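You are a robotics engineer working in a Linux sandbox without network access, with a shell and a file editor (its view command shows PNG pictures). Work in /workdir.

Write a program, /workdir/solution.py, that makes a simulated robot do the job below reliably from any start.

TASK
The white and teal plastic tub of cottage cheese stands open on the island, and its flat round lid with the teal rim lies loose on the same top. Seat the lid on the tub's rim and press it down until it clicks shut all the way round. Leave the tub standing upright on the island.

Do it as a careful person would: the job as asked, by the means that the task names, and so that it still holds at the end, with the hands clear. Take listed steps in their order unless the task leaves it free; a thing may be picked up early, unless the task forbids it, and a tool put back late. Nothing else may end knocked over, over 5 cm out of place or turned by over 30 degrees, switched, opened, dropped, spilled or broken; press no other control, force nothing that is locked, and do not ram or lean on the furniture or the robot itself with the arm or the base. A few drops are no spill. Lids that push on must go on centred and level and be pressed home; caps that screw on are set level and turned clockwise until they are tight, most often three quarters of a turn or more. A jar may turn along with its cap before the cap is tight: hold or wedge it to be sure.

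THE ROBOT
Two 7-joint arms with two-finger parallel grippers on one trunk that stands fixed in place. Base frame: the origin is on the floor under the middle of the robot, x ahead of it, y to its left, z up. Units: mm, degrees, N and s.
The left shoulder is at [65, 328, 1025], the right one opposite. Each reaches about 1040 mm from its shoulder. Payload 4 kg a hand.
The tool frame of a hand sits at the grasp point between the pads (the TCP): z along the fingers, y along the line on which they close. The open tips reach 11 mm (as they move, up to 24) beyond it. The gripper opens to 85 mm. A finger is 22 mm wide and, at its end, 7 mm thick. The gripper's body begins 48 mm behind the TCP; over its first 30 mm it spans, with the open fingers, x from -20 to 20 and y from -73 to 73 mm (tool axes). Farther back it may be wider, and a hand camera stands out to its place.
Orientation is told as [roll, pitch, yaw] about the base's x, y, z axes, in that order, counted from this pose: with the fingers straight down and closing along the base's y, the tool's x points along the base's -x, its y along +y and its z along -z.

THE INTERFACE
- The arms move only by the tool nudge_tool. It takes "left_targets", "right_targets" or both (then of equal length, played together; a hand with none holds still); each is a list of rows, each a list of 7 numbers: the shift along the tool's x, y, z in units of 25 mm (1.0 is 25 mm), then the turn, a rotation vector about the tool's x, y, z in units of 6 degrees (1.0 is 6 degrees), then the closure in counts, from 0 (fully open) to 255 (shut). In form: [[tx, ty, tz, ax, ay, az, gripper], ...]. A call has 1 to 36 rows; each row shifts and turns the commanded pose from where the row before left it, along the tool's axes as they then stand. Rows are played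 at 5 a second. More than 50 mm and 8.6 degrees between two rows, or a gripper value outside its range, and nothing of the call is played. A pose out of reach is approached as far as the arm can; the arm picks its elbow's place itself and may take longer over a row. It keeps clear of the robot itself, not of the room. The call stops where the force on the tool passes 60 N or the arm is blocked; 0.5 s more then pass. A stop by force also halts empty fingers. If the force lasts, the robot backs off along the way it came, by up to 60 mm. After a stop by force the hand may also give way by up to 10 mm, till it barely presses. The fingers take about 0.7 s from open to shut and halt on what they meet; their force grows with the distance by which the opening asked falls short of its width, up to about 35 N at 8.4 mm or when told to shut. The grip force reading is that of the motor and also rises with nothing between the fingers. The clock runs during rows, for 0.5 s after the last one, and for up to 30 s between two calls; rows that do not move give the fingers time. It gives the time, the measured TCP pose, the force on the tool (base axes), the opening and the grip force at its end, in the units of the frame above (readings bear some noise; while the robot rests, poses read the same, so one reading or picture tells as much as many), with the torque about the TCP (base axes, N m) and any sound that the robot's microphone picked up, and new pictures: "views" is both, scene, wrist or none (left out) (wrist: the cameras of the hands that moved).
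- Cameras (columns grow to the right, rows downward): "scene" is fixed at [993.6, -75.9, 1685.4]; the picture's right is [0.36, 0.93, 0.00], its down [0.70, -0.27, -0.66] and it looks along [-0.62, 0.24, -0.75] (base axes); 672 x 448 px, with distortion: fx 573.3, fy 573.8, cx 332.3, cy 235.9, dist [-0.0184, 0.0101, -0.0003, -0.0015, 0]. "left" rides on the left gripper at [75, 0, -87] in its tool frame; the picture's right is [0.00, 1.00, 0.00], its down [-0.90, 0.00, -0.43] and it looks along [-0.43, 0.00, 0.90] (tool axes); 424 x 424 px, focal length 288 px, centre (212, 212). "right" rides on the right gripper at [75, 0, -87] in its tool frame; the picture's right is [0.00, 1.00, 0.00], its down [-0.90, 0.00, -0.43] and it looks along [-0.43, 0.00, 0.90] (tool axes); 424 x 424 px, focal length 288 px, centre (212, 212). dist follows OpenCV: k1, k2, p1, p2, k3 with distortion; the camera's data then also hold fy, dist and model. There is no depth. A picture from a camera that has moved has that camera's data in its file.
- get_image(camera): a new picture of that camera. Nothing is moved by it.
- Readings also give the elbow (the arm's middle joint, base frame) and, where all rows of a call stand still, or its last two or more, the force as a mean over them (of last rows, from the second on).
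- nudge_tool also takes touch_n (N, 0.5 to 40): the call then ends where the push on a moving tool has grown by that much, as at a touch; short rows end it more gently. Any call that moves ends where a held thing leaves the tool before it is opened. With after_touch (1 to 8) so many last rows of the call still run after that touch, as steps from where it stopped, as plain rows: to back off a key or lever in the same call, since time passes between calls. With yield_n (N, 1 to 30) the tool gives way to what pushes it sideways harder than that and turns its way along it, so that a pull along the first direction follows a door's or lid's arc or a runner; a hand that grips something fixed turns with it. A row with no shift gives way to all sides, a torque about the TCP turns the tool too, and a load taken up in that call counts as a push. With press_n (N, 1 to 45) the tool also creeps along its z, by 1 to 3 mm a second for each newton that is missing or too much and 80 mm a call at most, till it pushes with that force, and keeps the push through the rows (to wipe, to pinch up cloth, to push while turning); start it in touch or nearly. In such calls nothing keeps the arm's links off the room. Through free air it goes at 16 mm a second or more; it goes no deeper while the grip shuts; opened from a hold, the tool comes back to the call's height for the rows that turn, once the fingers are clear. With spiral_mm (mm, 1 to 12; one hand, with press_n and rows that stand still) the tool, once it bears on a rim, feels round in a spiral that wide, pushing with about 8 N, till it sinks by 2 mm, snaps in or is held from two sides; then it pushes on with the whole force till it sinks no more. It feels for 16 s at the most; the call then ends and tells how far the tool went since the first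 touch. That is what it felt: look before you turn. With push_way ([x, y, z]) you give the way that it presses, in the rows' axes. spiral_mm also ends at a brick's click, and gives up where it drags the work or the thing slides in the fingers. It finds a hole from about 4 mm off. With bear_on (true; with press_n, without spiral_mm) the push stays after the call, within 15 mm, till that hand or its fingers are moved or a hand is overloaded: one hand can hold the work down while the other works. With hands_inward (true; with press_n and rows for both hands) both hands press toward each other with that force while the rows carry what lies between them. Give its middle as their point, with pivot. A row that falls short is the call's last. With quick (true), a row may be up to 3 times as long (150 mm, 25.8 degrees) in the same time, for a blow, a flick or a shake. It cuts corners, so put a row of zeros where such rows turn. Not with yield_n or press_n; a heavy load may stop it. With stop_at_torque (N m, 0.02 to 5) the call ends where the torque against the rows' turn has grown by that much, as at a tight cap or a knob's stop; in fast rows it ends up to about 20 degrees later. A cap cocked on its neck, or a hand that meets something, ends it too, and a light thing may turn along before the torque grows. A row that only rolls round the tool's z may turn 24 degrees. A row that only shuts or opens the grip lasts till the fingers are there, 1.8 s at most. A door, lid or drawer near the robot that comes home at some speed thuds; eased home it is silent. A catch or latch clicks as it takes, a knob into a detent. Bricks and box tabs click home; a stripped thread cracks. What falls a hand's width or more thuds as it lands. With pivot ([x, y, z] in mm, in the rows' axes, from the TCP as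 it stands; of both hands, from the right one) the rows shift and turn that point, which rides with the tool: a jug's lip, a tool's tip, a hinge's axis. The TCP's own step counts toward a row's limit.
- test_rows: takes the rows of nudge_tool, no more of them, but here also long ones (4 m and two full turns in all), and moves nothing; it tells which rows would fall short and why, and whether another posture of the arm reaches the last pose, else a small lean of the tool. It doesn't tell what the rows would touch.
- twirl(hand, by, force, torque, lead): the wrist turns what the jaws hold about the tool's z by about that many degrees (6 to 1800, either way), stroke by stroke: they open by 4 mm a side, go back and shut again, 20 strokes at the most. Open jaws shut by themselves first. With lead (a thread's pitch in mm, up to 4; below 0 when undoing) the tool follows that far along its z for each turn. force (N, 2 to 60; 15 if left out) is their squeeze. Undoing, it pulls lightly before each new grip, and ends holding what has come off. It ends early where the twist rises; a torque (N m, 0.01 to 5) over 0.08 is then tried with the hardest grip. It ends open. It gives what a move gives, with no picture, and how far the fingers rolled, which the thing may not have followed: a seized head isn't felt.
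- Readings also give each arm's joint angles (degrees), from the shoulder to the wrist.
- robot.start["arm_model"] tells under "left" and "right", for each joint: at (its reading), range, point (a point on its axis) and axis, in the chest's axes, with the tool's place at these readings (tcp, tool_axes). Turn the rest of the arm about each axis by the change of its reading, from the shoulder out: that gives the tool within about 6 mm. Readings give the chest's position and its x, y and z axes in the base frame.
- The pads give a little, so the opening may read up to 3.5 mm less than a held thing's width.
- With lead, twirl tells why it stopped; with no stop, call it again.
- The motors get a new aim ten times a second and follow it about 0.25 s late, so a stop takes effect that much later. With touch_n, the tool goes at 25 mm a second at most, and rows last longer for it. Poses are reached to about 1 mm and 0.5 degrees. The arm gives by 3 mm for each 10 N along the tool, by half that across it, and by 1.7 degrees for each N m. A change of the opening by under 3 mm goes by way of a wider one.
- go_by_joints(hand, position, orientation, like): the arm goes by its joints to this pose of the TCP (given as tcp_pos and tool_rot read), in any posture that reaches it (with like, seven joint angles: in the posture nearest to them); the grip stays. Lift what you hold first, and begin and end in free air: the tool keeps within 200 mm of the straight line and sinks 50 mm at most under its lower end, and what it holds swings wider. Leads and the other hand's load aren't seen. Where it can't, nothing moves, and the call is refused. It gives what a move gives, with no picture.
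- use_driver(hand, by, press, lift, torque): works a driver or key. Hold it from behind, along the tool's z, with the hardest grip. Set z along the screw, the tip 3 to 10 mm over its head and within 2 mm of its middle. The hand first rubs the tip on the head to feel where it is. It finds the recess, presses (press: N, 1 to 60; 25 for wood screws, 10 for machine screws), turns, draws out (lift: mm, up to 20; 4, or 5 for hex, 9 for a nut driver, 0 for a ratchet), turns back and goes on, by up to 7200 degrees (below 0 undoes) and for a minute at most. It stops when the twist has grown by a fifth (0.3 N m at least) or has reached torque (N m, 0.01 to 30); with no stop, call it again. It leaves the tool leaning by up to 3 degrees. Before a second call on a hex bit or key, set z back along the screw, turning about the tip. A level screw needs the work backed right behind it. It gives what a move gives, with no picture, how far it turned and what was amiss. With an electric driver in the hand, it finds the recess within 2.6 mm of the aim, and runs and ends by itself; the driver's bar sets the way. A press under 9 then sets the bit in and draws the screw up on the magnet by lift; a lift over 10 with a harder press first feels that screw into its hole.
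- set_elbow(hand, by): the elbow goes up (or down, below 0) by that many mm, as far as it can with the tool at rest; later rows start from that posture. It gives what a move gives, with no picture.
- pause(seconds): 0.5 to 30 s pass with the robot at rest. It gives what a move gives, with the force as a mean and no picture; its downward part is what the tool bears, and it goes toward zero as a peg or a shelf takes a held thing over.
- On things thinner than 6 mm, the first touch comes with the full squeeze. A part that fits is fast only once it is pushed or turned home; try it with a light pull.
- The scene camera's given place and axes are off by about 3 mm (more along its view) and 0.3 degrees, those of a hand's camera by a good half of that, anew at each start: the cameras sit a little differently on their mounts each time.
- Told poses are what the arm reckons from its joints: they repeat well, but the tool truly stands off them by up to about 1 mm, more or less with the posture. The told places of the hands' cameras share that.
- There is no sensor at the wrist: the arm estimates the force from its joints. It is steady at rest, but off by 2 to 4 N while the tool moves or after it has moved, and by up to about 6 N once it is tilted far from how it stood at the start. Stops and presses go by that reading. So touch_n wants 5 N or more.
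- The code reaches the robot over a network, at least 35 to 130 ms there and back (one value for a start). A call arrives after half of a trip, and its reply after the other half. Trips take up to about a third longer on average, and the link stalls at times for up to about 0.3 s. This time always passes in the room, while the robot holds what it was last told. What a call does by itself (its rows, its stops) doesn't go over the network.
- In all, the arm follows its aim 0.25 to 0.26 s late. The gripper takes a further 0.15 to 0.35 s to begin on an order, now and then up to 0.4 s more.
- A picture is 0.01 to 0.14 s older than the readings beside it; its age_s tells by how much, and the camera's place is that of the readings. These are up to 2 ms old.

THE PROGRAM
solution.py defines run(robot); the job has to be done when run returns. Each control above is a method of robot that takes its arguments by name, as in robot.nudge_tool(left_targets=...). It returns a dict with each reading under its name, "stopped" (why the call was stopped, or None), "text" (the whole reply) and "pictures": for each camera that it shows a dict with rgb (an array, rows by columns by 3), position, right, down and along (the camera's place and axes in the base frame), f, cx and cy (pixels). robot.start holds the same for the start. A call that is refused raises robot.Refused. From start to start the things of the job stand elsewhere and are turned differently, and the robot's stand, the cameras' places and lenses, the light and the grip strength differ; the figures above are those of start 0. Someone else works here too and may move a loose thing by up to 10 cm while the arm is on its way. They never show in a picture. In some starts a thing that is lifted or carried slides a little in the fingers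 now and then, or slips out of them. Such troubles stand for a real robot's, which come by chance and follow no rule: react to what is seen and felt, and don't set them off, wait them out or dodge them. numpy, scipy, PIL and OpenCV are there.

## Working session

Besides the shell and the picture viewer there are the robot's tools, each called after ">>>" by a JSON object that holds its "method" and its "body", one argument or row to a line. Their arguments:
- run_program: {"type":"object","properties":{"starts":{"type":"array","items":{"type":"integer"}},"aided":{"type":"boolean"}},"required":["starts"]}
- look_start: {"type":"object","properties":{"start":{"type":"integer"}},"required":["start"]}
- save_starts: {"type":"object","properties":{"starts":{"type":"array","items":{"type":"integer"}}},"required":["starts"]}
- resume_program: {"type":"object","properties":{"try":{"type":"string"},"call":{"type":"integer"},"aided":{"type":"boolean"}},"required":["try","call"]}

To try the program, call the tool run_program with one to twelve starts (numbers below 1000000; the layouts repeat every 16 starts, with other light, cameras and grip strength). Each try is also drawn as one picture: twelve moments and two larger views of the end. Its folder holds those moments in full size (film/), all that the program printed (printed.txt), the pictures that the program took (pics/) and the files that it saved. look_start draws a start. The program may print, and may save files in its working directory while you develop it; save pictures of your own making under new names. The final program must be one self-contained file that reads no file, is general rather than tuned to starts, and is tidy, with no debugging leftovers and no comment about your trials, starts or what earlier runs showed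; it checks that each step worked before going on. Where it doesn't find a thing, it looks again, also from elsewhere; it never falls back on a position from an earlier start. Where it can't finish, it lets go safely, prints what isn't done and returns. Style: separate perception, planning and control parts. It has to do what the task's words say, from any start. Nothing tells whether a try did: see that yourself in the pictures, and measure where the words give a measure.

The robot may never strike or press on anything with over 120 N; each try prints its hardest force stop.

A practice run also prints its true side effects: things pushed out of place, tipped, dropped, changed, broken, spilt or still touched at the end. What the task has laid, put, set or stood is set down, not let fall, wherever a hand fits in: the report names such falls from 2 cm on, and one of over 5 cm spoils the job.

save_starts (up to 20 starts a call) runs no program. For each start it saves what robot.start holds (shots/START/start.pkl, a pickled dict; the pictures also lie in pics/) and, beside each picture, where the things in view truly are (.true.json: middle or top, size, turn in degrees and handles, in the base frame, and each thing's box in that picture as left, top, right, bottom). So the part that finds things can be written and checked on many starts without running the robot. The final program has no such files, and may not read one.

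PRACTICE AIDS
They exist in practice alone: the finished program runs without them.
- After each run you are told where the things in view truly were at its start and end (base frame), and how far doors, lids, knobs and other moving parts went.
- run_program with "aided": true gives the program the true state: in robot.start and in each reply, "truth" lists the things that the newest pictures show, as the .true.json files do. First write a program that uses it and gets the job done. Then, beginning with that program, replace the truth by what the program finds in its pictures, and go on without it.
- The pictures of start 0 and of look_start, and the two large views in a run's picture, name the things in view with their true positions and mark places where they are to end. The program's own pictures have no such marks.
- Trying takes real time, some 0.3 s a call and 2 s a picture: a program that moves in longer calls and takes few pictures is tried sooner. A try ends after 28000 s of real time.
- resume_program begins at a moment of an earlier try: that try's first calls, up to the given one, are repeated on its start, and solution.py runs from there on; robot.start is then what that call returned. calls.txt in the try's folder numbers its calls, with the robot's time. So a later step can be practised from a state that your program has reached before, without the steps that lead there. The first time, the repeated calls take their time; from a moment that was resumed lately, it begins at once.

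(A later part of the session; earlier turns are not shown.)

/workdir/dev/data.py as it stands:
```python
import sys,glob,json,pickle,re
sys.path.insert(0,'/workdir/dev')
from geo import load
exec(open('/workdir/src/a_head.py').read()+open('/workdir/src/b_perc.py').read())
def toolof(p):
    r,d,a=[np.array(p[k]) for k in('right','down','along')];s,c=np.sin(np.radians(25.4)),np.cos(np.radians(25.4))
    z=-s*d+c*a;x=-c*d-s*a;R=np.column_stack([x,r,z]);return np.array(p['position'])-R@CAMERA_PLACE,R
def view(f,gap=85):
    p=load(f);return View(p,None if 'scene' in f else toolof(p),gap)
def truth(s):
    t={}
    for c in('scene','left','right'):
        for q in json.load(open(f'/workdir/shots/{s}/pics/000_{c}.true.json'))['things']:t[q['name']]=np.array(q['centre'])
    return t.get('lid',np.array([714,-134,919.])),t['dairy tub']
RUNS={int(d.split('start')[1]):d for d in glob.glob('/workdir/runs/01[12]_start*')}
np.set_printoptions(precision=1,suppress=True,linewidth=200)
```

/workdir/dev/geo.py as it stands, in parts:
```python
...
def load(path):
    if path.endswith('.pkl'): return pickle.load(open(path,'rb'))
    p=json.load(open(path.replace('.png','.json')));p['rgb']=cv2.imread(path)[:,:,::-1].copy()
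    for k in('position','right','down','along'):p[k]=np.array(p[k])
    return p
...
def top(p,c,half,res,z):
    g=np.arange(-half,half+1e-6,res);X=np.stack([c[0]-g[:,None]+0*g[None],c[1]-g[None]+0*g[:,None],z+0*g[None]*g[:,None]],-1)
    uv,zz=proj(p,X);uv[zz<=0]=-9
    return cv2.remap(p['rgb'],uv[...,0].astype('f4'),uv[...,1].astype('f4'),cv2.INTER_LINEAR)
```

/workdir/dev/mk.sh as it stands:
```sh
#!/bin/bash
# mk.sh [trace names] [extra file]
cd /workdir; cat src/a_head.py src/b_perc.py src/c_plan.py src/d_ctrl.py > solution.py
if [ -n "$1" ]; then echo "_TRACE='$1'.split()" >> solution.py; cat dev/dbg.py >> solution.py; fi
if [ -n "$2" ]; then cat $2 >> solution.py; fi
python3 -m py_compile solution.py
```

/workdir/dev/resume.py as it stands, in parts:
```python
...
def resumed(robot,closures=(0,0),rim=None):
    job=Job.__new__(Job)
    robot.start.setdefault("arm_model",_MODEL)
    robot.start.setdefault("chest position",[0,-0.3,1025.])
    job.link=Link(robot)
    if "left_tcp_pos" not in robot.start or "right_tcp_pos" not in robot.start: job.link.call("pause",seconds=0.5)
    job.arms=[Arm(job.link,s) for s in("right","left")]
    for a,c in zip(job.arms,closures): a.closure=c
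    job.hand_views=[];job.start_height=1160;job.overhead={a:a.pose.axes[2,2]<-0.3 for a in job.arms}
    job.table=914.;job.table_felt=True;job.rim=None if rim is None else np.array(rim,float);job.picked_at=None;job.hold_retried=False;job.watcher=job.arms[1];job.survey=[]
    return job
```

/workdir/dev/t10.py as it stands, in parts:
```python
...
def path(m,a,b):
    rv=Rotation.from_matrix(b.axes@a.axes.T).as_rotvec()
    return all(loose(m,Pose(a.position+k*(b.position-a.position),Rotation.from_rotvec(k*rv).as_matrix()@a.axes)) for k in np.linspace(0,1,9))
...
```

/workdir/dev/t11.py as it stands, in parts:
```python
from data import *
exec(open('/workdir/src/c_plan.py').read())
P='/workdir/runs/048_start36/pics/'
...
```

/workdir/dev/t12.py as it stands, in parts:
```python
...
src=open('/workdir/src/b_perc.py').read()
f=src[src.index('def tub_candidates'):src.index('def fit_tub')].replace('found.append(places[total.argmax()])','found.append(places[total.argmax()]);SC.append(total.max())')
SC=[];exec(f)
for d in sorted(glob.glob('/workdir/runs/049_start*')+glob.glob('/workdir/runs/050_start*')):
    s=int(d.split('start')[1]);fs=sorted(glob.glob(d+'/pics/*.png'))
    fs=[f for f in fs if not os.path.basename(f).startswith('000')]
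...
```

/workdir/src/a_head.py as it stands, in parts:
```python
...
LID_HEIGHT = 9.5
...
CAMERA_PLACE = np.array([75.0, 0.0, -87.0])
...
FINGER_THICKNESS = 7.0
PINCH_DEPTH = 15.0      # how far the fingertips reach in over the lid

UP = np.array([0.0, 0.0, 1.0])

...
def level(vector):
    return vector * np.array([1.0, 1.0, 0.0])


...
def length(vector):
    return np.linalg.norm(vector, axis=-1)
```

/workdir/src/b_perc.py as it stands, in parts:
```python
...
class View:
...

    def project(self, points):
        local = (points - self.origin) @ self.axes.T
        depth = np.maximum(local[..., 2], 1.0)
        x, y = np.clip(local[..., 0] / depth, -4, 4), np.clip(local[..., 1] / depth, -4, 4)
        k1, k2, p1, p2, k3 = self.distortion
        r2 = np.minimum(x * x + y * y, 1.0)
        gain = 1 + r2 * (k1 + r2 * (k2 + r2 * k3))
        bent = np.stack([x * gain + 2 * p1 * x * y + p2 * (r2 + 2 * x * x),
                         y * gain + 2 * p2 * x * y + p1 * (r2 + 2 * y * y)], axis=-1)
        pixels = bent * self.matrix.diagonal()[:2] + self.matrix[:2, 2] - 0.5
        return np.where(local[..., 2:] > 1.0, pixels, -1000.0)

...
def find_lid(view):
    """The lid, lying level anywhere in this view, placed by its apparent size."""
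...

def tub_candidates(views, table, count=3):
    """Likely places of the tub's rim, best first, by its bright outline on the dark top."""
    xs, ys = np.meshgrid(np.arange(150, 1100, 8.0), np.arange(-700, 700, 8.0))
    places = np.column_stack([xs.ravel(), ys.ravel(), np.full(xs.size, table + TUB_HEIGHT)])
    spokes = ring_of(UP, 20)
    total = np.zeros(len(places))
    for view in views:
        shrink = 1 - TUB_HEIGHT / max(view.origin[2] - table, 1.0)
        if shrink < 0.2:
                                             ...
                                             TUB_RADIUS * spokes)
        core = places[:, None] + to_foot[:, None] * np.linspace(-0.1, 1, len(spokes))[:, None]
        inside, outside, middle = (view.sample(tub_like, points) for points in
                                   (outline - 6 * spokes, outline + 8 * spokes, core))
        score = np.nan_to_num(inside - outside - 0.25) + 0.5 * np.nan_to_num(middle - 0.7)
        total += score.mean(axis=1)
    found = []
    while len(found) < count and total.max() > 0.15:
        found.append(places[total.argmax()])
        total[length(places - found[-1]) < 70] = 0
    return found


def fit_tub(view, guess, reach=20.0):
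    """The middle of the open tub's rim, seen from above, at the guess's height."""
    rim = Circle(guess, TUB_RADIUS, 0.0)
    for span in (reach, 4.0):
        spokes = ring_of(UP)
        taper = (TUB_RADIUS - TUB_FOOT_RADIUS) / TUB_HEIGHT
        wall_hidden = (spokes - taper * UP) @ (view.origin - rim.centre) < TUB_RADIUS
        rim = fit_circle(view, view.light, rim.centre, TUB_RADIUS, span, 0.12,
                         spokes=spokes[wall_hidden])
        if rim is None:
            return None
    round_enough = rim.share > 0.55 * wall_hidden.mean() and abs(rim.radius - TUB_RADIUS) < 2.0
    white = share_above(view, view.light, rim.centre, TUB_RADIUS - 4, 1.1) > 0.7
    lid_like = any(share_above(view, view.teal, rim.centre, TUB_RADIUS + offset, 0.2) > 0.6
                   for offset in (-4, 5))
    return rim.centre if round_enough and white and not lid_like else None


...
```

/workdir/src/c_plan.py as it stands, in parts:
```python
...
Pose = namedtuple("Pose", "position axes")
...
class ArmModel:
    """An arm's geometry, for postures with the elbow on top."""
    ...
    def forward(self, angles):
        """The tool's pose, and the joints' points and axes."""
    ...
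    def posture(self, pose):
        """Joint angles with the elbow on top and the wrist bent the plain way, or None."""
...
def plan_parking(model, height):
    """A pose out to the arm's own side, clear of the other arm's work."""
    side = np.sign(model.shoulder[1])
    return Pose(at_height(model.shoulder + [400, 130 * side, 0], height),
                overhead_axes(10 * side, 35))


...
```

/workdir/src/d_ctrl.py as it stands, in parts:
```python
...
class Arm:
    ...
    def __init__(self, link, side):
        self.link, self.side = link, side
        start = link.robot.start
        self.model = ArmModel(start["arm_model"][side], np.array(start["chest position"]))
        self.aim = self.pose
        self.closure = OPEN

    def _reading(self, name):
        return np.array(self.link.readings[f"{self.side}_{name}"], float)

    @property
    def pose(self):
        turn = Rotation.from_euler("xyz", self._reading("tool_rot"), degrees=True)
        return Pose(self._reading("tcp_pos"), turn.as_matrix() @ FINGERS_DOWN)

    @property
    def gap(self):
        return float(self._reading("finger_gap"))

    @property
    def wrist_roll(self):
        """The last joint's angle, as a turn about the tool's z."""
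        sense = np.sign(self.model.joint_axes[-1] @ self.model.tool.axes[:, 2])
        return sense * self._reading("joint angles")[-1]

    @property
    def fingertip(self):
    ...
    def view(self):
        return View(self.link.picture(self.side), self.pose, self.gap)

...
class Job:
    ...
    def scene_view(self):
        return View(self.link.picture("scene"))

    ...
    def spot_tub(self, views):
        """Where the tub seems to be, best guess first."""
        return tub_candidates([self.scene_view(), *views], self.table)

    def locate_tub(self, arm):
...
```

View /tmp/m.png

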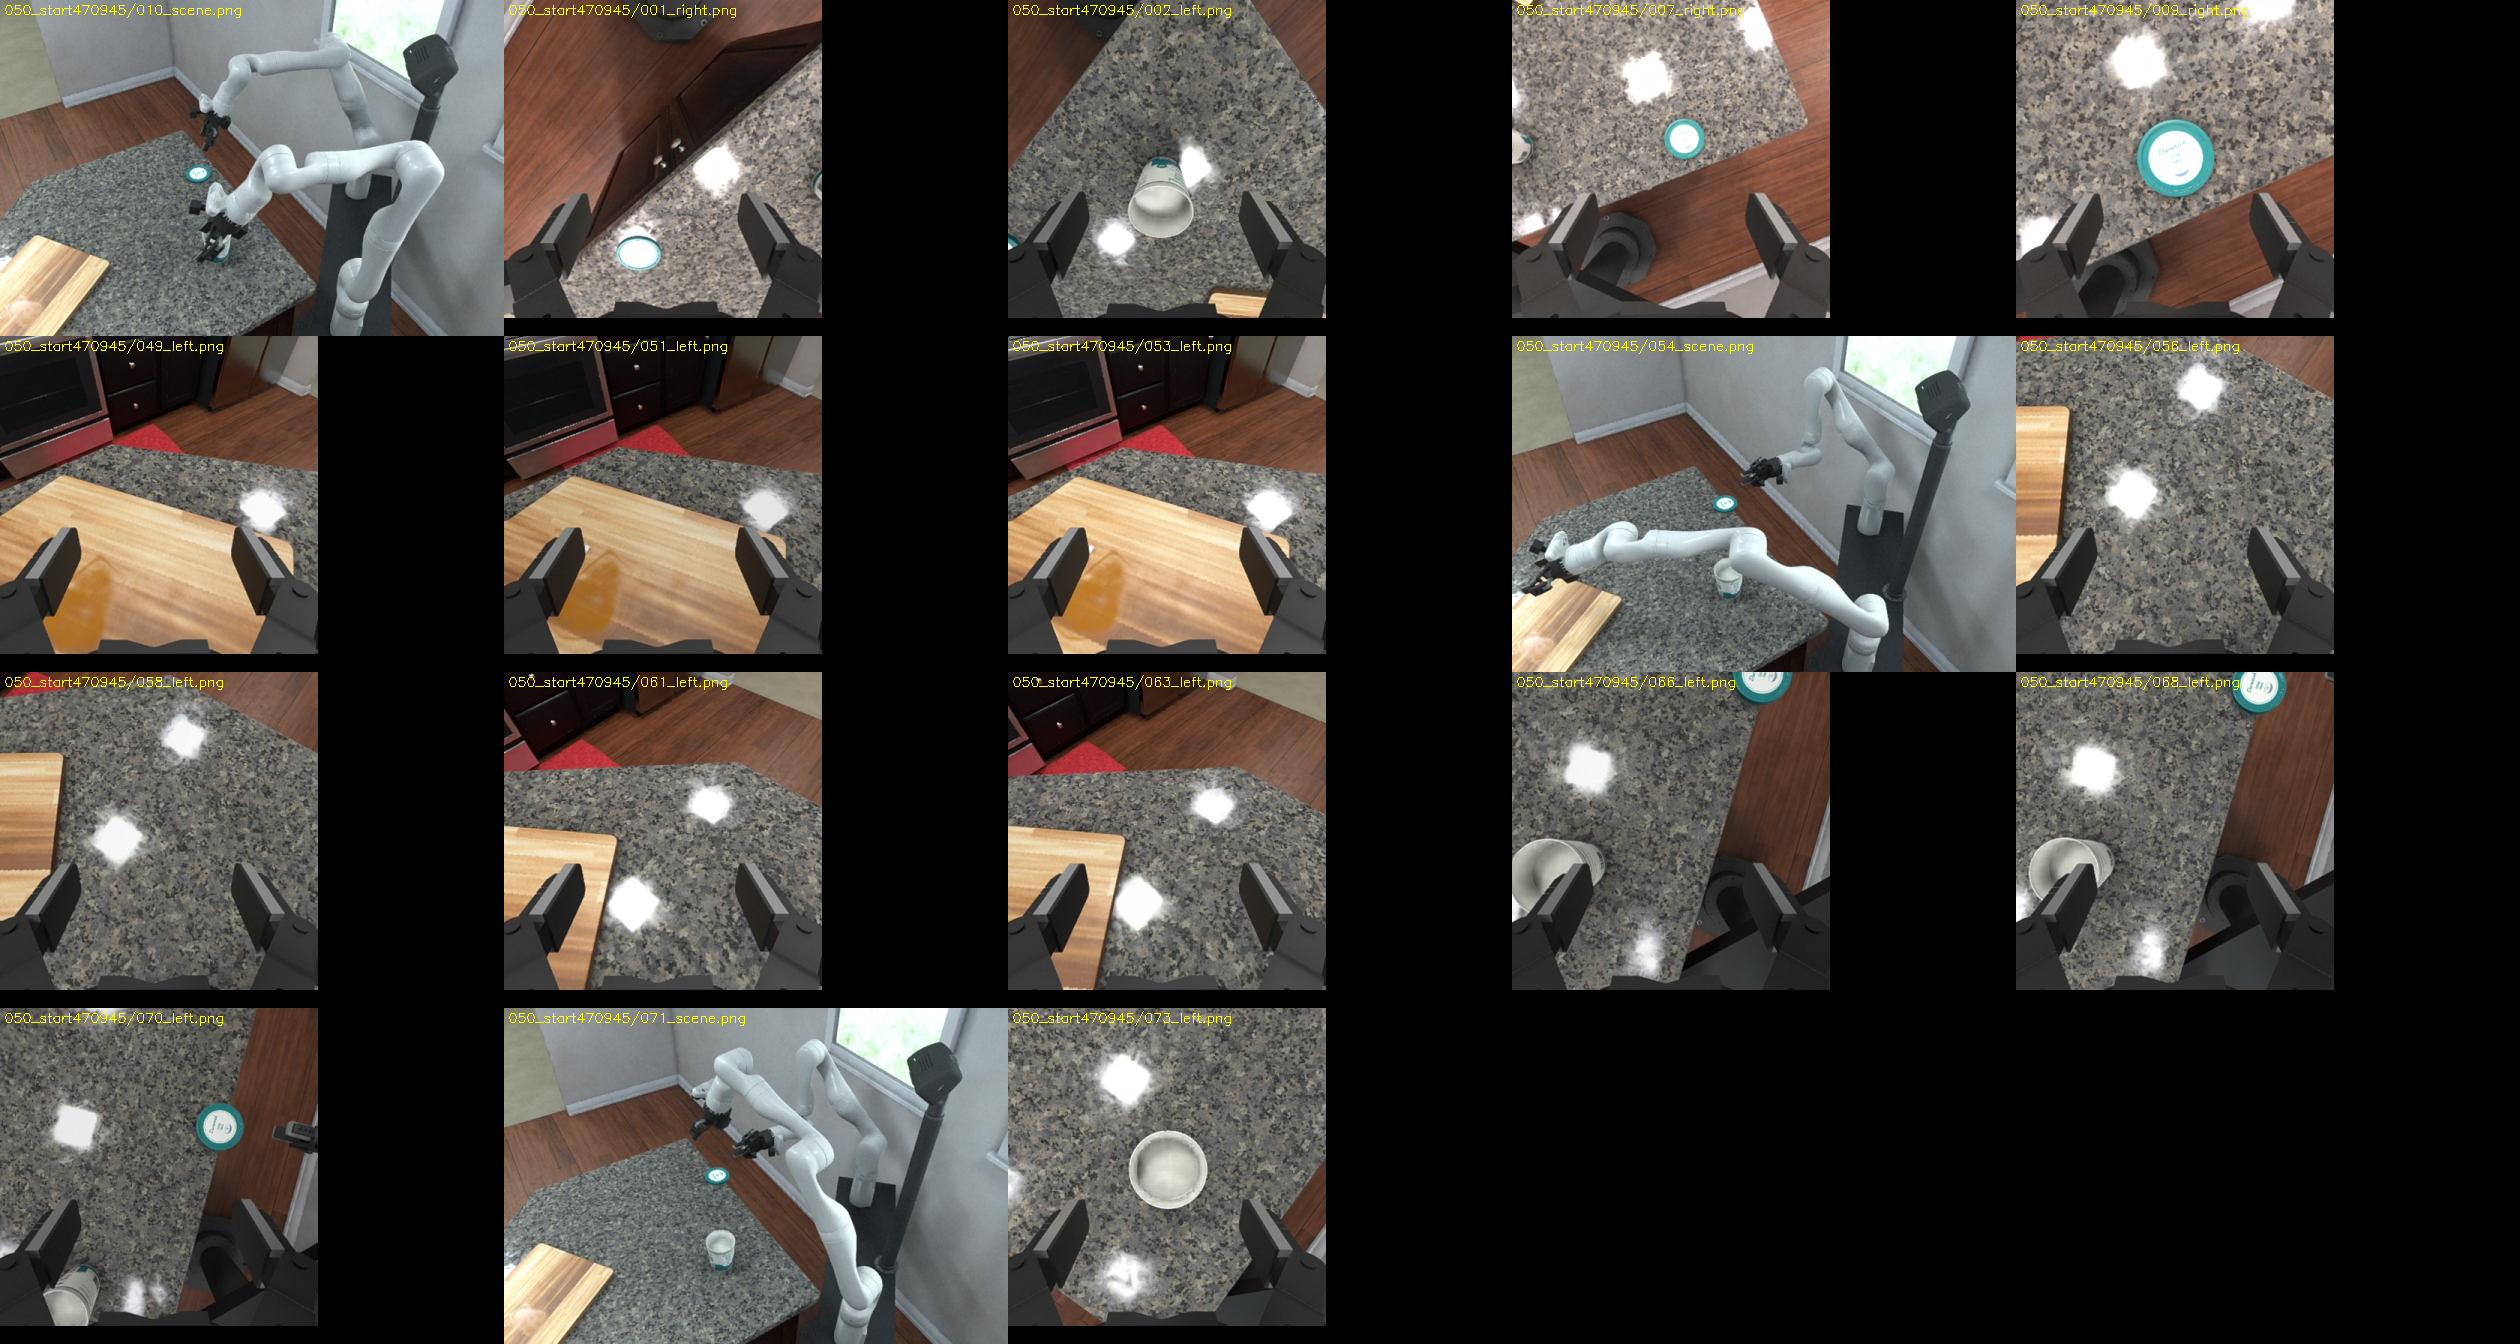

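```bash
cd /workdir; cp solution.py dev/solution_24of24.py; cp -r src dev/src_24of24; python3 - <<'E'
p='src/b_perc.py';s=open(p).read()
s=s.replace('''    def project(self, points):
''','''    def mask_arm(self, joints):
        """Count what lies behind the arm through these points as hidden."""
        points = np.linspace(joints[:-1], joints[1:], 16).reshape(-1, 3)
        depths = (points - self.origin) @ self.axes[2]
        for pixel, depth in zip(self.project(points), depths):
            if depth > LIMB_RADIUS:
                cv2.circle(self.free, pixel.astype(int).tolist(),
                           int(self.matrix[0, 0] * LIMB_RADIUS / depth), 0, cv2.FILLED)

    def project(self, points):
''')
open(p,'w').write(s)
p='src/a_head.py';s=open(p).read()
s=s.replace('''PINCH_DEPTH = 15.0      # how far the fingertips reach in over the lid
''','''PINCH_DEPTH = 15.0      # how far the fingertips reach in over the lid
LIMB_RADIUS = 65.0      # the links and the gripper lie within this of the arm's middle line
''')
open(p,'w').write(s)
p='src/d_ctrl.py';s=open(p).read()
s=s.replace('''    @property
    def wrist_roll(self):
''','''    @property
    def skeleton(self):
        """The shoulder, the elbow, the wrist, the TCP and the camera."""
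        tool, points, _ = self.model.forward(self._reading("joint angles"))
        return np.vstack([points[1::2], tool.position, tool.position + tool.axes @ CAMERA_PLACE])

    @property
    def wrist_roll(self):
''')
s=s.replace('''        return tub_candidates([self.scene_view(), *views], self.table)
''','''        scene = self.scene_view()
        for arm in self.arms:
            scene.mask_arm(arm.skeleton)
        return tub_candidates([scene, *views], self.table)
''')
open(p,'w').write(s)
E
cd dev; cat > t14.py <<'E'
from data import *
import os
exec(open('/workdir/src/c_plan.py').read())
src=open('/workdir/src/b_perc.py').read()
f=src[src.index('def tub_candidates'):src.index('def fit_tub')].replace('found.append(places[total.argmax()])','found.append(places[total.argmax()]);SC.append(total.max())')
SC=[];exec(f)
def skel(m,pose):
    tool,points,_=m.forward(m.posture(pose));return np.vstack([points[1::2],tool.position,tool.position+tool.axes@CAMERA_PLACE])
ims=[]
for d in sorted(glob.glob('/workdir/runs/034_start*')+glob.glob('/workdir/runs/04[89]_start*')+glob.glob('/workdir/runs/050_start*')):
    s=int(d.split('start')[1]);fs=sorted(glob.glob(d+'/pics/*.png'))
    fs=[f for f in fs if not os.path.basename(f).startswith('000')]
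    k=next(i for i,f in enumerate(fs) if 'scene' in f and i>=4)
    use=[f for f in fs[:k] if 'scene' not in f]+[fs[k]]
    V=[view(f) for f in use];lid=find_lid(V[-2]);table=lid.top[2]-LID_HEIGHT
    st=pickle.load(open(f'/workdir/shots/{s%16}/start.pkl','rb'))
    M={h:ArmModel(st['arm_model'][h],np.array(st['chest position'])) for h in('right','left')}
    h='right' if 'right' in use[-2] else 'left';o='left' if h=='right' else 'right'
    H=min(st['left_tcp_pos'][2],st['right_tcp_pos'][2])+60
    tub=truth(s%16)[1];out=[]
    for masked in(0,1):
        if masked:
            V[-1].mask_arm(skel(M[h],Pose(*toolof(load(use[-2])))));V[-1].mask_arm(skel(M[o],plan_parking(M[o],H)))
        SC.clear();C=tub_candidates(V,table,4)
        out.append([(('TUB' if length(level(c-tub))<35 else 'x'),round(float(sc),2)) for c,sc in zip(C,SC) if length(level(c-lid.top))>60][:2])
    print(s,s%16,*out,sep='\t')
    if 'runs/050' in d:
        im=cv2.imread(use[-1]);im[V[-1].free==0,2]=255;ims.append(cv2.resize(im,None,fx=.65,fy=.65))
cv2.imwrite('/tmp/m.png',np.vstack([np.hstack(ims[i:i+4]) for i in(0,4,8)]))
E
python3 t14.py
```

```text
16	0	[('TUB', 0.48), ('x', 0.31)]	[('TUB', 0.48)]
17	1	[('TUB', 0.59), ('x', 0.21)]	[('TUB', 0.75)]
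18	2	[('TUB', 1.02)]	[('TUB', 1.02)]
19	3	[('TUB', 1.12)]	[('TUB', 1.12)]
20	4	[('TUB', 1.08), ('x', 0.33)]	[('TUB', 1.08)]
21	5	[('TUB', 1.52), ('x', 0.32)]	[('TUB', 1.52), ('x', 0.18)]
22	6	[('TUB', 1.24), ('x', 0.19)]	[('TUB', 1.24)]
23	7	[('TUB', 0.88), ('x', 0.21)]	[('TUB', 0.88), ('x', 0.21)]
24	8	[('TUB', 0.92)]	[('TUB', 0.92)]
25	9	[('TUB', 1.62), ('x', 0.17)]	[('TUB', 1.62)]
26	10	[('TUB', 1.02), ('x', 0.27)]	[('TUB', 1.02)]
27	11	[('TUB', 1.52), ('x', 0.17)]	[('TUB', 1.52)]
28	12	[('TUB', 0.47)]	[('TUB', 0.47)]
29	13	[('TUB', 0.71), ('x', 0.33)]	[('TUB', 0.71)]
30	14	[('TUB', 0.98)]	[('TUB', 0.98)]
31	15	[('TUB', 0.63), ('x', 0.27)]	[('TUB', 0.63)]
32	0	[('TUB', 1.04), ('x', 0.3)]	[('TUB', 1.04), ('x', 0.27)]
33	1	[('TUB', 0.27), ('x', 0.17)]	[('TUB', 0.61), ('x', 0.2)]
34	2	[('TUB', 1.11), ('x', 0.3)]	[('TUB', 1.11)]
35	3	[('TUB', 1.63)]	[('TUB', 1.63)]
36	4	[('TUB', 0.74), ('x', 0.19)]	[('TUB', 0.74), ('x', 0.18)]
37	5	[('TUB', 1.09)]	[('TUB', 1.09), ('x', 0.17)]
38	6	[('TUB', 1.12), ('x', 0.2)]	[('TUB', 1.1)]
39	7	[('TUB', 0.89), ('x', 0.28)]	[('TUB', 0.89), ('x', 0.28)]
1040	0	[('TUB', 0.64), ('x', 0.25)]	[('TUB', 0.64)]
1041	1	[('TUB', 0.66), ('x', 0.2)]	[('TUB', 0.67)]
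1042	2	[('TUB', 1.06), ('x', 0.24)]	[('TUB', 1.06)]
1043	3	[('TUB', 1.31)]	[('TUB', 1.31)]
1044	4	[('TUB', 1.06)]	[('TUB', 1.06), ('x', 0.2)]
1045	5	[('TUB', 0.56), ('x', 0.28)]	[('TUB', 0.56), ('x', 0.21)]
1046	6	[('TUB', 1.2), ('x', 0.21)]	[('TUB', 1.2), ('x', 0.19)]
1047	7	[('TUB', 0.87)]	[('TUB', 0.87)]
1048	8	[('TUB', 1.06)]	[('TUB', 1.06)]
1049	9	[('TUB', 1.3), ('x', 0.2)]	[('TUB', 1.19)]
1050	10	[('TUB', 1.04), ('x', 0.34)]	[('TUB', 1.04), ('x', 0.22)]
1051	11	[('TUB', 1.17)]	[('TUB', 1.17)]
129607	7	[('TUB', 1.05), ('x', 0.3)]	[('TUB', 1.05), ('x', 0.16)]
183757	13	[('TUB', 0.93)]	[('TUB', 0.93)]
250089	9	[('TUB', 1.58), ('x', 0.22)]	[('TUB', 1.58)]
333338	10	[('TUB', 0.9), ('x', 0.29)]	[('TUB', 0.9)]
406702	14	[('TUB', 0.74), ('x', 0.18)]	[('TUB', 0.74)]
470945	1	[('x', 0.2)]	[('TUB', 0.46), ('x', 0.2)]
52012	12	[('TUB', 0.75)]	[('TUB', 0.75)]
608411	11	[('TUB', 0.84)]	[('TUB', 0.84), ('x', 0.15)]
777791	15	[('TUB', 0.6), ('x', 0.21)]	[('TUB', 0.6)]
845124	4	[('TUB', 0.96)]	[('TUB', 0.96)]
91368	8	[('TUB', 0.71), ('x', 0.29)]	[('TUB', 0.71)]
999990	6	[('TUB', 1.52), ('x', 0.15)]	[('TUB', 1.52), ('x', 0.19)]
```

View /tmp/m.png

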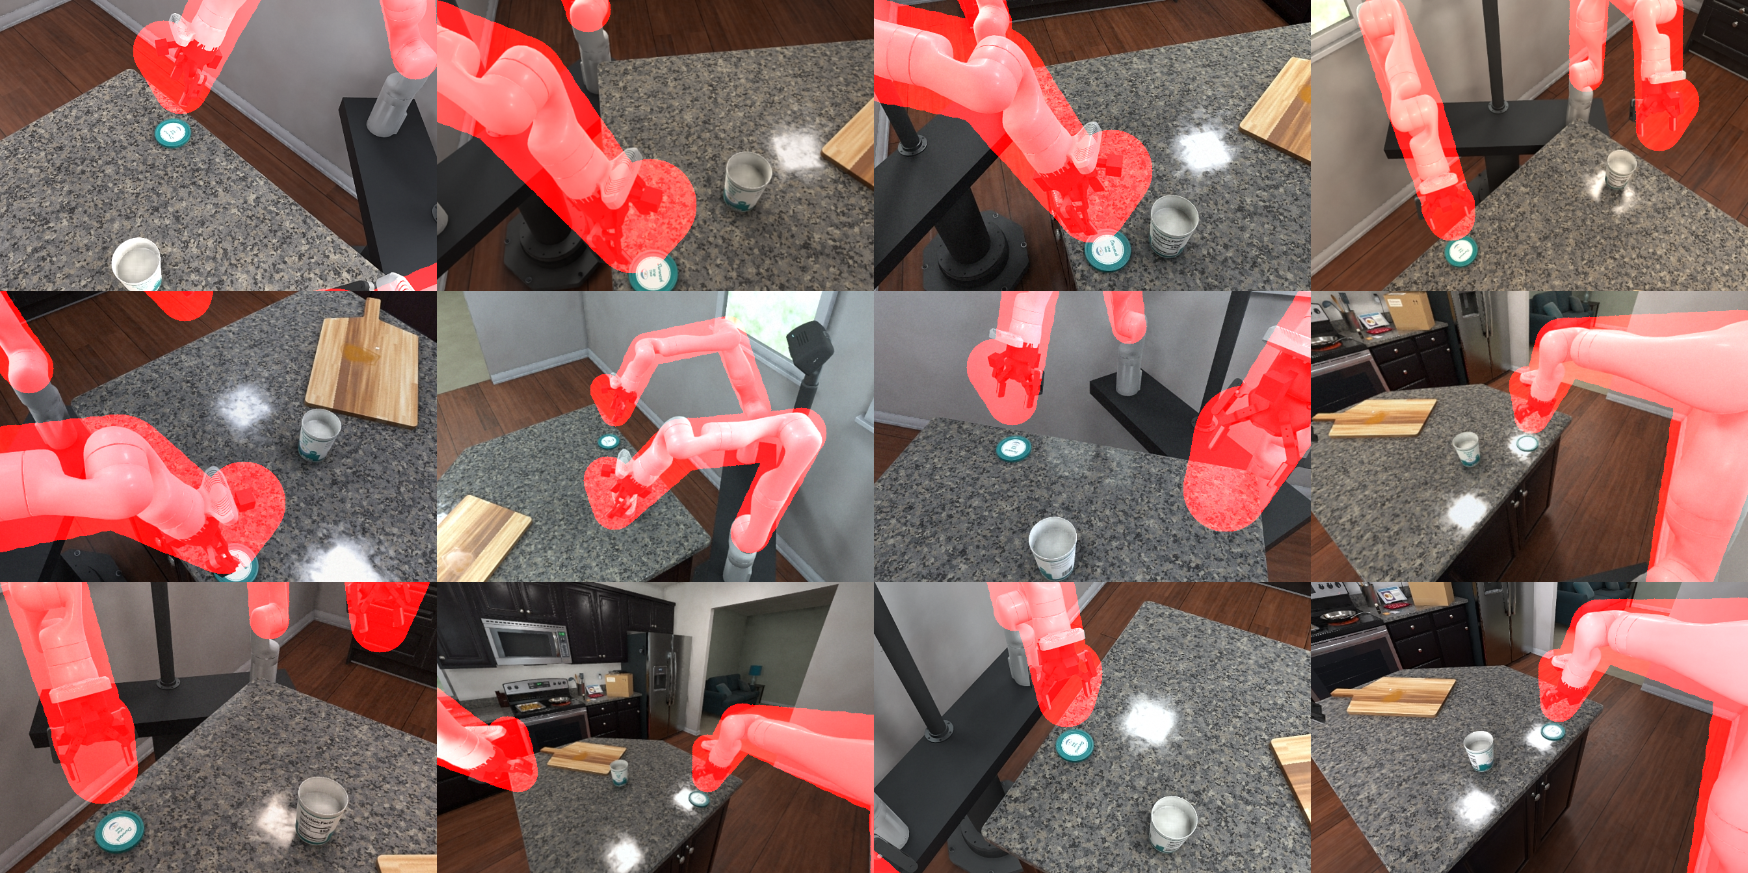

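```bash
cd /workdir; dev/mk.sh; awk 'length>100{print FILENAME": "FNR}' solution.py; diff dev/solution_24of24.py solution.py; md5sum solution.py; python3 -c "
import random;random.seed(7)
L=[random.randrange(100,62000)*16+k for k in list(range(16))+[1,1,4,7,8,9,10,12]];print(L[:12]);print(L[12:])"
```

```text
36a37
> LIMB_RADIUS = 65.0      # the links and the gripper lie within this of the arm's middle line
115a117,125
>     def mask_arm(self, joints):
>         """Count what lies behind the arm through these points as hidden."""
>         points = np.linspace(joints[:-1], joints[1:], 16).reshape(-1, 3)
>         depths = (points - self.origin) @ self.axes[2]
>         for pixel, depth in zip(self.project(points), depths):
>             if depth > LIMB_RADIUS:
>                 cv2.circle(self.free, pixel.astype(int).tolist(),
>                            int(self.matrix[0, 0] * LIMB_RADIUS / depth), 0, cv2.FILLED)
> 
707a718,723
>     def skeleton(self):
>         """The shoulder, the elbow, the wrist, the TCP and the camera."""
>         tool, points, _ = self.model.forward(self._reading("joint angles"))
>         return np.vstack([points[1::2], tool.position, tool.position + tool.axes @ CAMERA_PLACE])
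> 
>     @property
959c975,978
<         return tub_candidates([self.scene_view(), *views], self.table)
---
>         scene = self.scene_view()
>         for arm in self.arms:
>             scene.mask_arm(arm.skeleton)
>         return tub_candidates([scene, *views], self.table)
8a05f23fbcdac11691746e46253c5d7e  solution.py
[341152, 159777, 415602, 684147, 52228, 77557, 862774, 563511, 100296, 385049, 612698, 62427]
[955500, 533693, 226734, 40927, 91713, 456305, 440084, 74855, 253960, 96713, 579418, 446748]
```

>>> {"method": "run_program", "body": {
  "starts": [341152,159777,415602,684147,52228,77557,862774,563511,100296,385049,612698,62427],
  "aided": false
}}

```text
start 341152: the program ran to its end; ended at 179 s after 112 calls; force stops 0; side effects: none; picture: runs/051_start341152/film.png
truly, at the start (base frame, mm): dairy tub middle [709.0, 247.0, 969.0], turned 84.0 degrees; lid middle [643.0, -64.0, 919.0], turned -45.0 degrees
truly, at the end (base frame, mm): dairy tub middle [709.0, 247.0, 969.0], turned 84.0 degrees; lid middle [709.0, 247.0, 1022.0], turned -50.0 degrees
truly, parts that move: island cupboard right door turns from 0 (shut) to 95 (open) degrees: 0 at the start, 0 to 0 on the way, 0 at the end
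The lid is shut all round and the tub stands on the island.

start 159777: the program ran to its end; ended at 183 s after 111 calls; force stops 0; side effects: none; picture: runs/051_start159777/film.png
truly, at the start (base frame, mm): dairy tub middle [498.0, 257.0, 969.0], turned -131.0 degrees; lid middle [679.0, -99.0, 919.0], turned -45.0 degrees
truly, at the end (base frame, mm): dairy tub middle [498.0, 257.0, 969.0], turned -131.0 degrees; lid middle [498.0, 257.0, 1022.0], turned -34.0 degrees
truly, parts that move: island cupboard right door turns from 0 (shut) to 95 (open) degrees: 0 at the start, 0 to 0 on the way, 0 at the end
The lid is shut all round and the tub stands on the island.

start 415602: the program ran to its end; ended at 300 s after 182 calls; force stops 0; side effects: none; picture: runs/051_start415602/film.png
truly, at the start (base frame, mm): dairy tub middle [479.0, 175.0, 969.0], turned 15.0 degrees; lid middle [643.0, -64.0, 919.0], turned -45.0 degrees
truly, at the end (base frame, mm): dairy tub middle [479.0, 174.0, 969.0], turned 15.0 degrees; lid middle [479.0, 174.0, 1022.0], turned -79.0 degrees
truly, parts that move: island cupboard right door turns from 0 (shut) to 95 (open) degrees: 0 at the start, 0 to 0 on the way, 0 at the end
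Setback: the right hand did not get there (stopped in row 8 (right hand): the held thing left the tool; the commanded pose is now the measured one).
Setback: the lid has slipped out of the fingers.
The lid is shut all round and the tub stands on the island.

start 684147: the program ran to its end; ended at 169 s after 109 calls; force stops 0; side effects: none; picture: runs/051_start684147/film.png
truly, at the start (base frame, mm): dairy tub middle [545.0, 59.0, 969.0], turned -99.0 degrees
truly, at the end (base frame, mm): dairy tub middle [546.0, 59.0, 969.0], turned -99.0 degrees; lid middle [546.0, 59.0, 1022.0], turned -27.0 degrees
truly, parts that move: island cupboard right door turns from 0 (shut) to 95 (open) degrees: 0 at the start, 0 to 0 on the way, 0 at the end
The lid is shut all round and the tub stands on the island.

start 52228: the program ran to its end; ended at 180 s after 115 calls; force stops 0; side effects: none; picture: runs/051_start52228/film.png
truly, at the start (base frame, mm): dairy tub middle [774.0, 223.0, 969.0], turned -83.0 degrees; lid middle [679.0, -170.0, 919.0], turned -45.0 degrees
truly, at the end (base frame, mm): dairy tub middle [775.0, 223.0, 969.0], turned -83.0 degrees; lid middle [775.0, 223.0, 1022.0], turned -52.0 degrees; large paddle board middle [1008.0, 556.0, 922.0], turned -99.0 degrees
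truly, parts that move: island cupboard right door turns from 0 (shut) to 95 (open) degrees: 0 at the start, 0 to 0 on the way, 0 at the end
The lid is shut all round and the tub stands on the island.

start 77557: the program ran to its end; ended at 153 s after 101 calls; force stops 0; side effects: none; picture: runs/051_start77557/film.png
truly, at the start (base frame, mm): dairy tub middle [637.0, 131.0, 969.0], turned -118.0 degrees
truly, at the end (base frame, mm): dairy tub middle [637.0, 131.0, 969.0], turned -118.0 degrees; lid middle [637.0, 131.0, 1022.0], turned -51.0 degrees
truly, parts that move: island cupboard right door turns from 0 (shut) to 95 (open) degrees: 0 at the start, 0 to 0 on the way, 0 at the end
The lid is shut all round and the tub stands on the island.

start 862774: the program ran to its end; ended at 154 s after 100 calls; force stops 0; side effects: none; picture: runs/051_start862774/film.png
truly, at the start (base frame, mm): dairy tub middle [544.0, 95.0, 969.0], turned -35.0 degrees; lid middle [679.0, -170.0, 919.0], turned -45.0 degrees
truly, at the end (base frame, mm): dairy tub middle [544.0, 94.0, 969.0], turned -35.0 degrees; lid middle [544.0, 94.0, 1022.0], turned -28.0 degrees
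truly, parts that move: island cupboard right door turns from 0 (shut) to 95 (open) degrees: 0 at the start, 0 to 0 on the way, 0 at the end
The lid is shut all round and the tub stands on the island.

start 563511: the program ran to its end; ended at 180 s after 116 calls; force stops 0; side effects: none; picture: runs/051_start563511/film.png
truly, at the start (base frame, mm): dairy tub middle [737.0, 262.0, 969.0], turned -162.0 degrees; lid middle [714.0, -134.0, 919.0], turned -45.0 degrees
truly, at the end (base frame, mm): dairy tub middle [737.0, 262.0, 969.0], turned -162.0 degrees; lid middle [737.0, 262.0, 1022.0], turned -51.0 degrees
truly, parts that move: island cupboard right door turns from 0 (shut) to 95 (open) degrees: 0 at the start, 0 to 0 on the way, 0 at the end
The lid is shut all round and the tub stands on the island.

start 100296: the program ran to its end; ended at 212 s after 125 calls; force stops 0; side effects: none; picture: runs/051_start100296/film.png
truly, at the start (base frame, mm): dairy tub middle [701.0, -67.0, 969.0], turned 176.0 degrees; lid middle [410.0, 50.0, 919.0], turned -90.0 degrees
truly, at the end (base frame, mm): dairy tub middle [701.0, -67.0, 969.0], turned 176.0 degrees; lid middle [701.0, -67.0, 1022.0], turned -138.0 degrees
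The lid is shut all round and the tub stands on the island.

start 385049: the program ran to its end; ended at 166 s after 99 calls; force stops 0; side effects: none; picture: runs/051_start385049/film.png
truly, at the start (base frame, mm): dairy tub middle [778.0, -21.0, 969.0], turned 123.0 degrees; lid middle [679.0, -99.0, 919.0], turned -45.0 degrees
truly, at the end (base frame, mm): dairy tub middle [778.0, -21.0, 969.0], turned 123.0 degrees; lid middle [778.0, -21.0, 1022.0], turned -66.0 degrees
truly, parts that move: island cupboard right door turns from 0 (shut) to 95 (open) degrees: 0 at the start, 0 to 0 on the way, 0 at the end
The lid is shut all round and the tub stands on the island.

start 612698: the program ran to its end; ended at 154 s after 99 calls; force stops 0; side effects: none; picture: runs/051_start612698/film.png
truly, at the start (base frame, mm): dairy tub middle [452.0, 398.0, 969.0], turned -171.0 degrees; lid middle [679.0, -99.0, 919.0], turned -45.0 degrees
truly, at the end (base frame, mm): dairy tub middle [450.0, 396.0, 969.0], turned -171.0 degrees; lid middle [450.0, 396.0, 1022.0], turned -28.0 degrees
truly, parts that move: island cupboard right door turns from 0 (shut) to 95 (open) degrees: 0 at the start, 0 to 0 on the way, 0 at the end
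The lid is shut all round and the tub stands on the island.

start 62427: the program ran to its end; ended at 140 s after 90 calls; force stops 0; side effects: none; picture: runs/051_start62427/film.png
truly, at the start (base frame, mm): dairy tub middle [593.0, 104.0, 969.0], turned -79.0 degrees; lid middle [644.0, -134.0, 919.0], turned -45.0 degrees
truly, at the end (base frame, mm): dairy tub middle [594.0, 104.0, 969.0], turned -79.0 degrees; lid middle [594.0, 104.0, 1022.0], turned -39.0 degrees
truly, parts that move: island cupboard right door turns from 0 (shut) to 95 (open) degrees: 0 at the start, 0 to 0 on the way, 0 at the end
The lid is shut all round and the tub stands on the island.
```

>>> {"method": "run_program", "body": {
  "starts": [955500,533693,226734,40927,91713,456305,440084,74855,253960,96713,579418,446748],
  "aided": false
}}

```text
start 955500: the program ran to its end; ended at 143 s after 87 calls; force stops 0; side effects: none; picture: runs/052_start955500/film.png
truly, at the start (base frame, mm): dairy tub middle [696.0, 301.0, 969.0], turned 74.0 degrees; lid middle [643.0, -64.0, 919.0], turned -45.0 degrees
truly, at the end (base frame, mm): dairy tub middle [696.0, 301.0, 969.0], turned 74.0 degrees; lid middle [696.0, 301.0, 1022.0], turned -48.0 degrees
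truly, parts that move: island cupboard right door turns from 0 (shut) to 95 (open) degrees: 0 at the start, 0 to 0 on the way, 0 at the end
The lid is shut all round and the tub stands on the island.

start 533693: the program ran to its end; ended at 154 s after 100 calls; force stops 0; side effects: none; picture: runs/052_start533693/film.png
truly, at the start (base frame, mm): dairy tub middle [691.0, 120.0, 969.0], turned -14.0 degrees; lid middle [644.0, -134.0, 919.0], turned -45.0 degrees
truly, at the end (base frame, mm): dairy tub middle [691.0, 120.0, 969.0], turned -14.0 degrees; lid middle [691.0, 120.0, 1022.0], turned -55.0 degrees
truly, parts that move: island cupboard right door turns from 0 (shut) to 95 (open) degrees: 0 at the start, 0 to 0 on the way, 0 at the end
The lid is shut all round and the tub stands on the island.

start 226734: the program ran to its end; ended at 157 s after 99 calls; force stops 0; side effects: none; picture: runs/052_start226734/film.png
truly, at the start (base frame, mm): dairy tub middle [804.0, 260.0, 969.0], turned -49.0 degrees; lid middle [643.0, -64.0, 919.0], turned -45.0 degrees
truly, at the end (base frame, mm): dairy tub middle [805.0, 260.0, 969.0], turned -49.0 degrees; lid middle [805.0, 260.0, 1022.0], turned -54.0 degrees
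truly, parts that move: island cupboard right door turns from 0 (shut) to 95 (open) degrees: 0 at the start, 0 to 0 on the way, 0 at the end
The lid is shut all round and the tub stands on the island.

start 40927: the program ran to its end; ended at 191 s after 130 calls; force stops 0; side effects: none; picture: runs/052_start40927/film.png
truly, at the start (base frame, mm): dairy tub middle [769.0, 249.0, 969.0], turned 175.0 degrees; lid middle [714.0, -134.0, 919.0], turned -45.0 degrees
truly, at the end (base frame, mm): dairy tub middle [770.0, 249.0, 969.0], turned 175.0 degrees; lid middle [770.0, 249.0, 1022.0], turned -53.0 degrees
truly, parts that move: island cupboard right door turns from 0 (shut) to 95 (open) degrees: 0 at the start, 0 to 0 on the way, 0 at the end
Setback: the tub is no longer under the lid.
The lid is shut all round and the tub stands on the island.

start 91713: the program ran to its end; ended at 139 s after 92 calls; force stops 0; side effects: none; picture: runs/052_start91713/film.png
truly, at the start (base frame, mm): dairy tub middle [498.0, 257.0, 969.0], turned -131.0 degrees; lid middle [679.0, -99.0, 919.0], turned -45.0 degrees
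truly, at the end (base frame, mm): dairy tub middle [498.0, 257.0, 969.0], turned -131.0 degrees; lid middle [498.0, 257.0, 1022.0], turned -38.0 degrees
truly, parts that move: island cupboard right door turns from 0 (shut) to 95 (open) degrees: 0 at the start, 0 to 0 on the way, 0 at the end
The lid is shut all round and the tub stands on the island.

start 456305: the program ran to its end; ended at 159 s after 99 calls; force stops 0; side effects: none; picture: runs/052_start456305/film.png
truly, at the start (base frame, mm): dairy tub middle [498.0, 257.0, 969.0], turned -131.0 degrees; lid middle [679.0, -99.0, 919.0], turned -45.0 degrees
truly, at the end (base frame, mm): dairy tub middle [498.0, 257.0, 969.0], turned -131.0 degrees; lid middle [498.0, 257.0, 1022.0], turned -36.0 degrees
truly, parts that move: island cupboard right door turns from 0 (shut) to 95 (open) degrees: 0 at the start, 0 to 0 on the way, 0 at the end
The lid is shut all round and the tub stands on the island.

start 440084: the program ran to its end; ended at 181 s after 114 calls; force stops 0; side effects: none; picture: runs/052_start440084/film.png
truly, at the start (base frame, mm): dairy tub middle [774.0, 223.0, 969.0], turned -83.0 degrees; lid middle [679.0, -169.0, 919.0], turned -45.0 degrees
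truly, at the end (base frame, mm): dairy tub middle [775.0, 223.0, 969.0], turned -83.0 degrees; lid middle [775.0, 223.0, 1022.0], turned -54.0 degrees; large paddle board middle [1008.0, 556.0, 922.0], turned -99.0 degrees
truly, parts that move: island cupboard right door turns from 0 (shut) to 95 (open) degrees: 0 at the start, 0 to 0 on the way, 0 at the end
The lid is shut all round and the tub stands on the island.

start 74855: the program ran to its end; ended at 164 s after 102 calls; force stops 0; side effects: none; picture: runs/052_start74855/film.png
truly, at the start (base frame, mm): dairy tub middle [737.0, 262.0, 969.0], turned -162.0 degrees; lid middle [714.0, -134.0, 919.0], turned -45.0 degrees
truly, at the end (base frame, mm): dairy tub middle [737.0, 262.0, 969.0], turned -162.0 degrees; lid middle [737.0, 262.0, 1022.0], turned -47.0 degrees
truly, parts that move: island cupboard right door turns from 0 (shut) to 95 (open) degrees: 0 at the start, 0 to 0 on the way, 0 at the end
The lid is shut all round and the tub stands on the island.

start 253960: the program ran to its end; ended at 224 s after 135 calls; force stops 0; side effects: none; picture: runs/052_start253960/film.png
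truly, at the start (base frame, mm): dairy tub middle [701.0, -67.0, 969.0], turned 176.0 degrees; lid middle [410.0, 50.0, 919.0], turned -90.0 degrees
truly, at the end (base frame, mm): dairy tub middle [701.0, -67.0, 969.0], turned 176.0 degrees; lid middle [701.0, -67.0, 1022.0], turned -139.0 degrees
The lid is shut all round and the tub stands on the island.

start 96713: the program ran to its end; ended at 155 s after 98 calls; force stops 0; side effects: none; picture: runs/052_start96713/film.png
truly, at the start (base frame, mm): dairy tub middle [778.0, -21.0, 969.0], turned 123.0 degrees; lid middle [679.0, -99.0, 919.0], turned -45.0 degrees
truly, at the end (base frame, mm): dairy tub middle [778.0, -21.0, 969.0], turned 123.0 degrees; lid middle [778.0, -21.0, 1022.0], turned -65.0 degrees
truly, parts that move: island cupboard right door turns from 0 (shut) to 95 (open) degrees: 0 at the start, 0 to 0 on the way, 0 at the end
The lid is shut all round and the tub stands on the island.

start 579418: the program ran to its end; ended at 152 s after 98 calls; force stops 0; side effects: none; picture: runs/052_start579418/film.png
truly, at the start (base frame, mm): dairy tub middle [452.0, 398.0, 969.0], turned -172.0 degrees; lid middle [679.0, -99.0, 919.0], turned -45.0 degrees
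truly, at the end (base frame, mm): dairy tub middle [452.0, 398.0, 969.0], turned -171.0 degrees; lid middle [452.0, 398.0, 1022.0], turned -30.0 degrees
truly, parts that move: island cupboard right door turns from 0 (shut) to 95 (open) degrees: 0 at the start, 0 to 0 on the way, 0 at the end
The lid is shut all round and the tub stands on the island.

start 446748: the program ran to its end; ended at 180 s after 112 calls; force stops 0; side effects: none; picture: runs/052_start446748/film.png
truly, at the start (base frame, mm): dairy tub middle [696.0, 301.0, 969.0], turned 74.0 degrees; lid middle [643.0, -64.0, 919.0], turned -45.0 degrees
truly, at the end (base frame, mm): dairy tub middle [695.0, 301.0, 969.0], turned 75.0 degrees; lid middle [695.0, 301.0, 1022.0], turned -47.0 degrees
truly, parts that move: island cupboard right door turns from 0 (shut) to 95 (open) degrees: 0 at the start, 0 to 0 on the way, 0 at the end
The lid is shut all round and the tub stands on the island.
```

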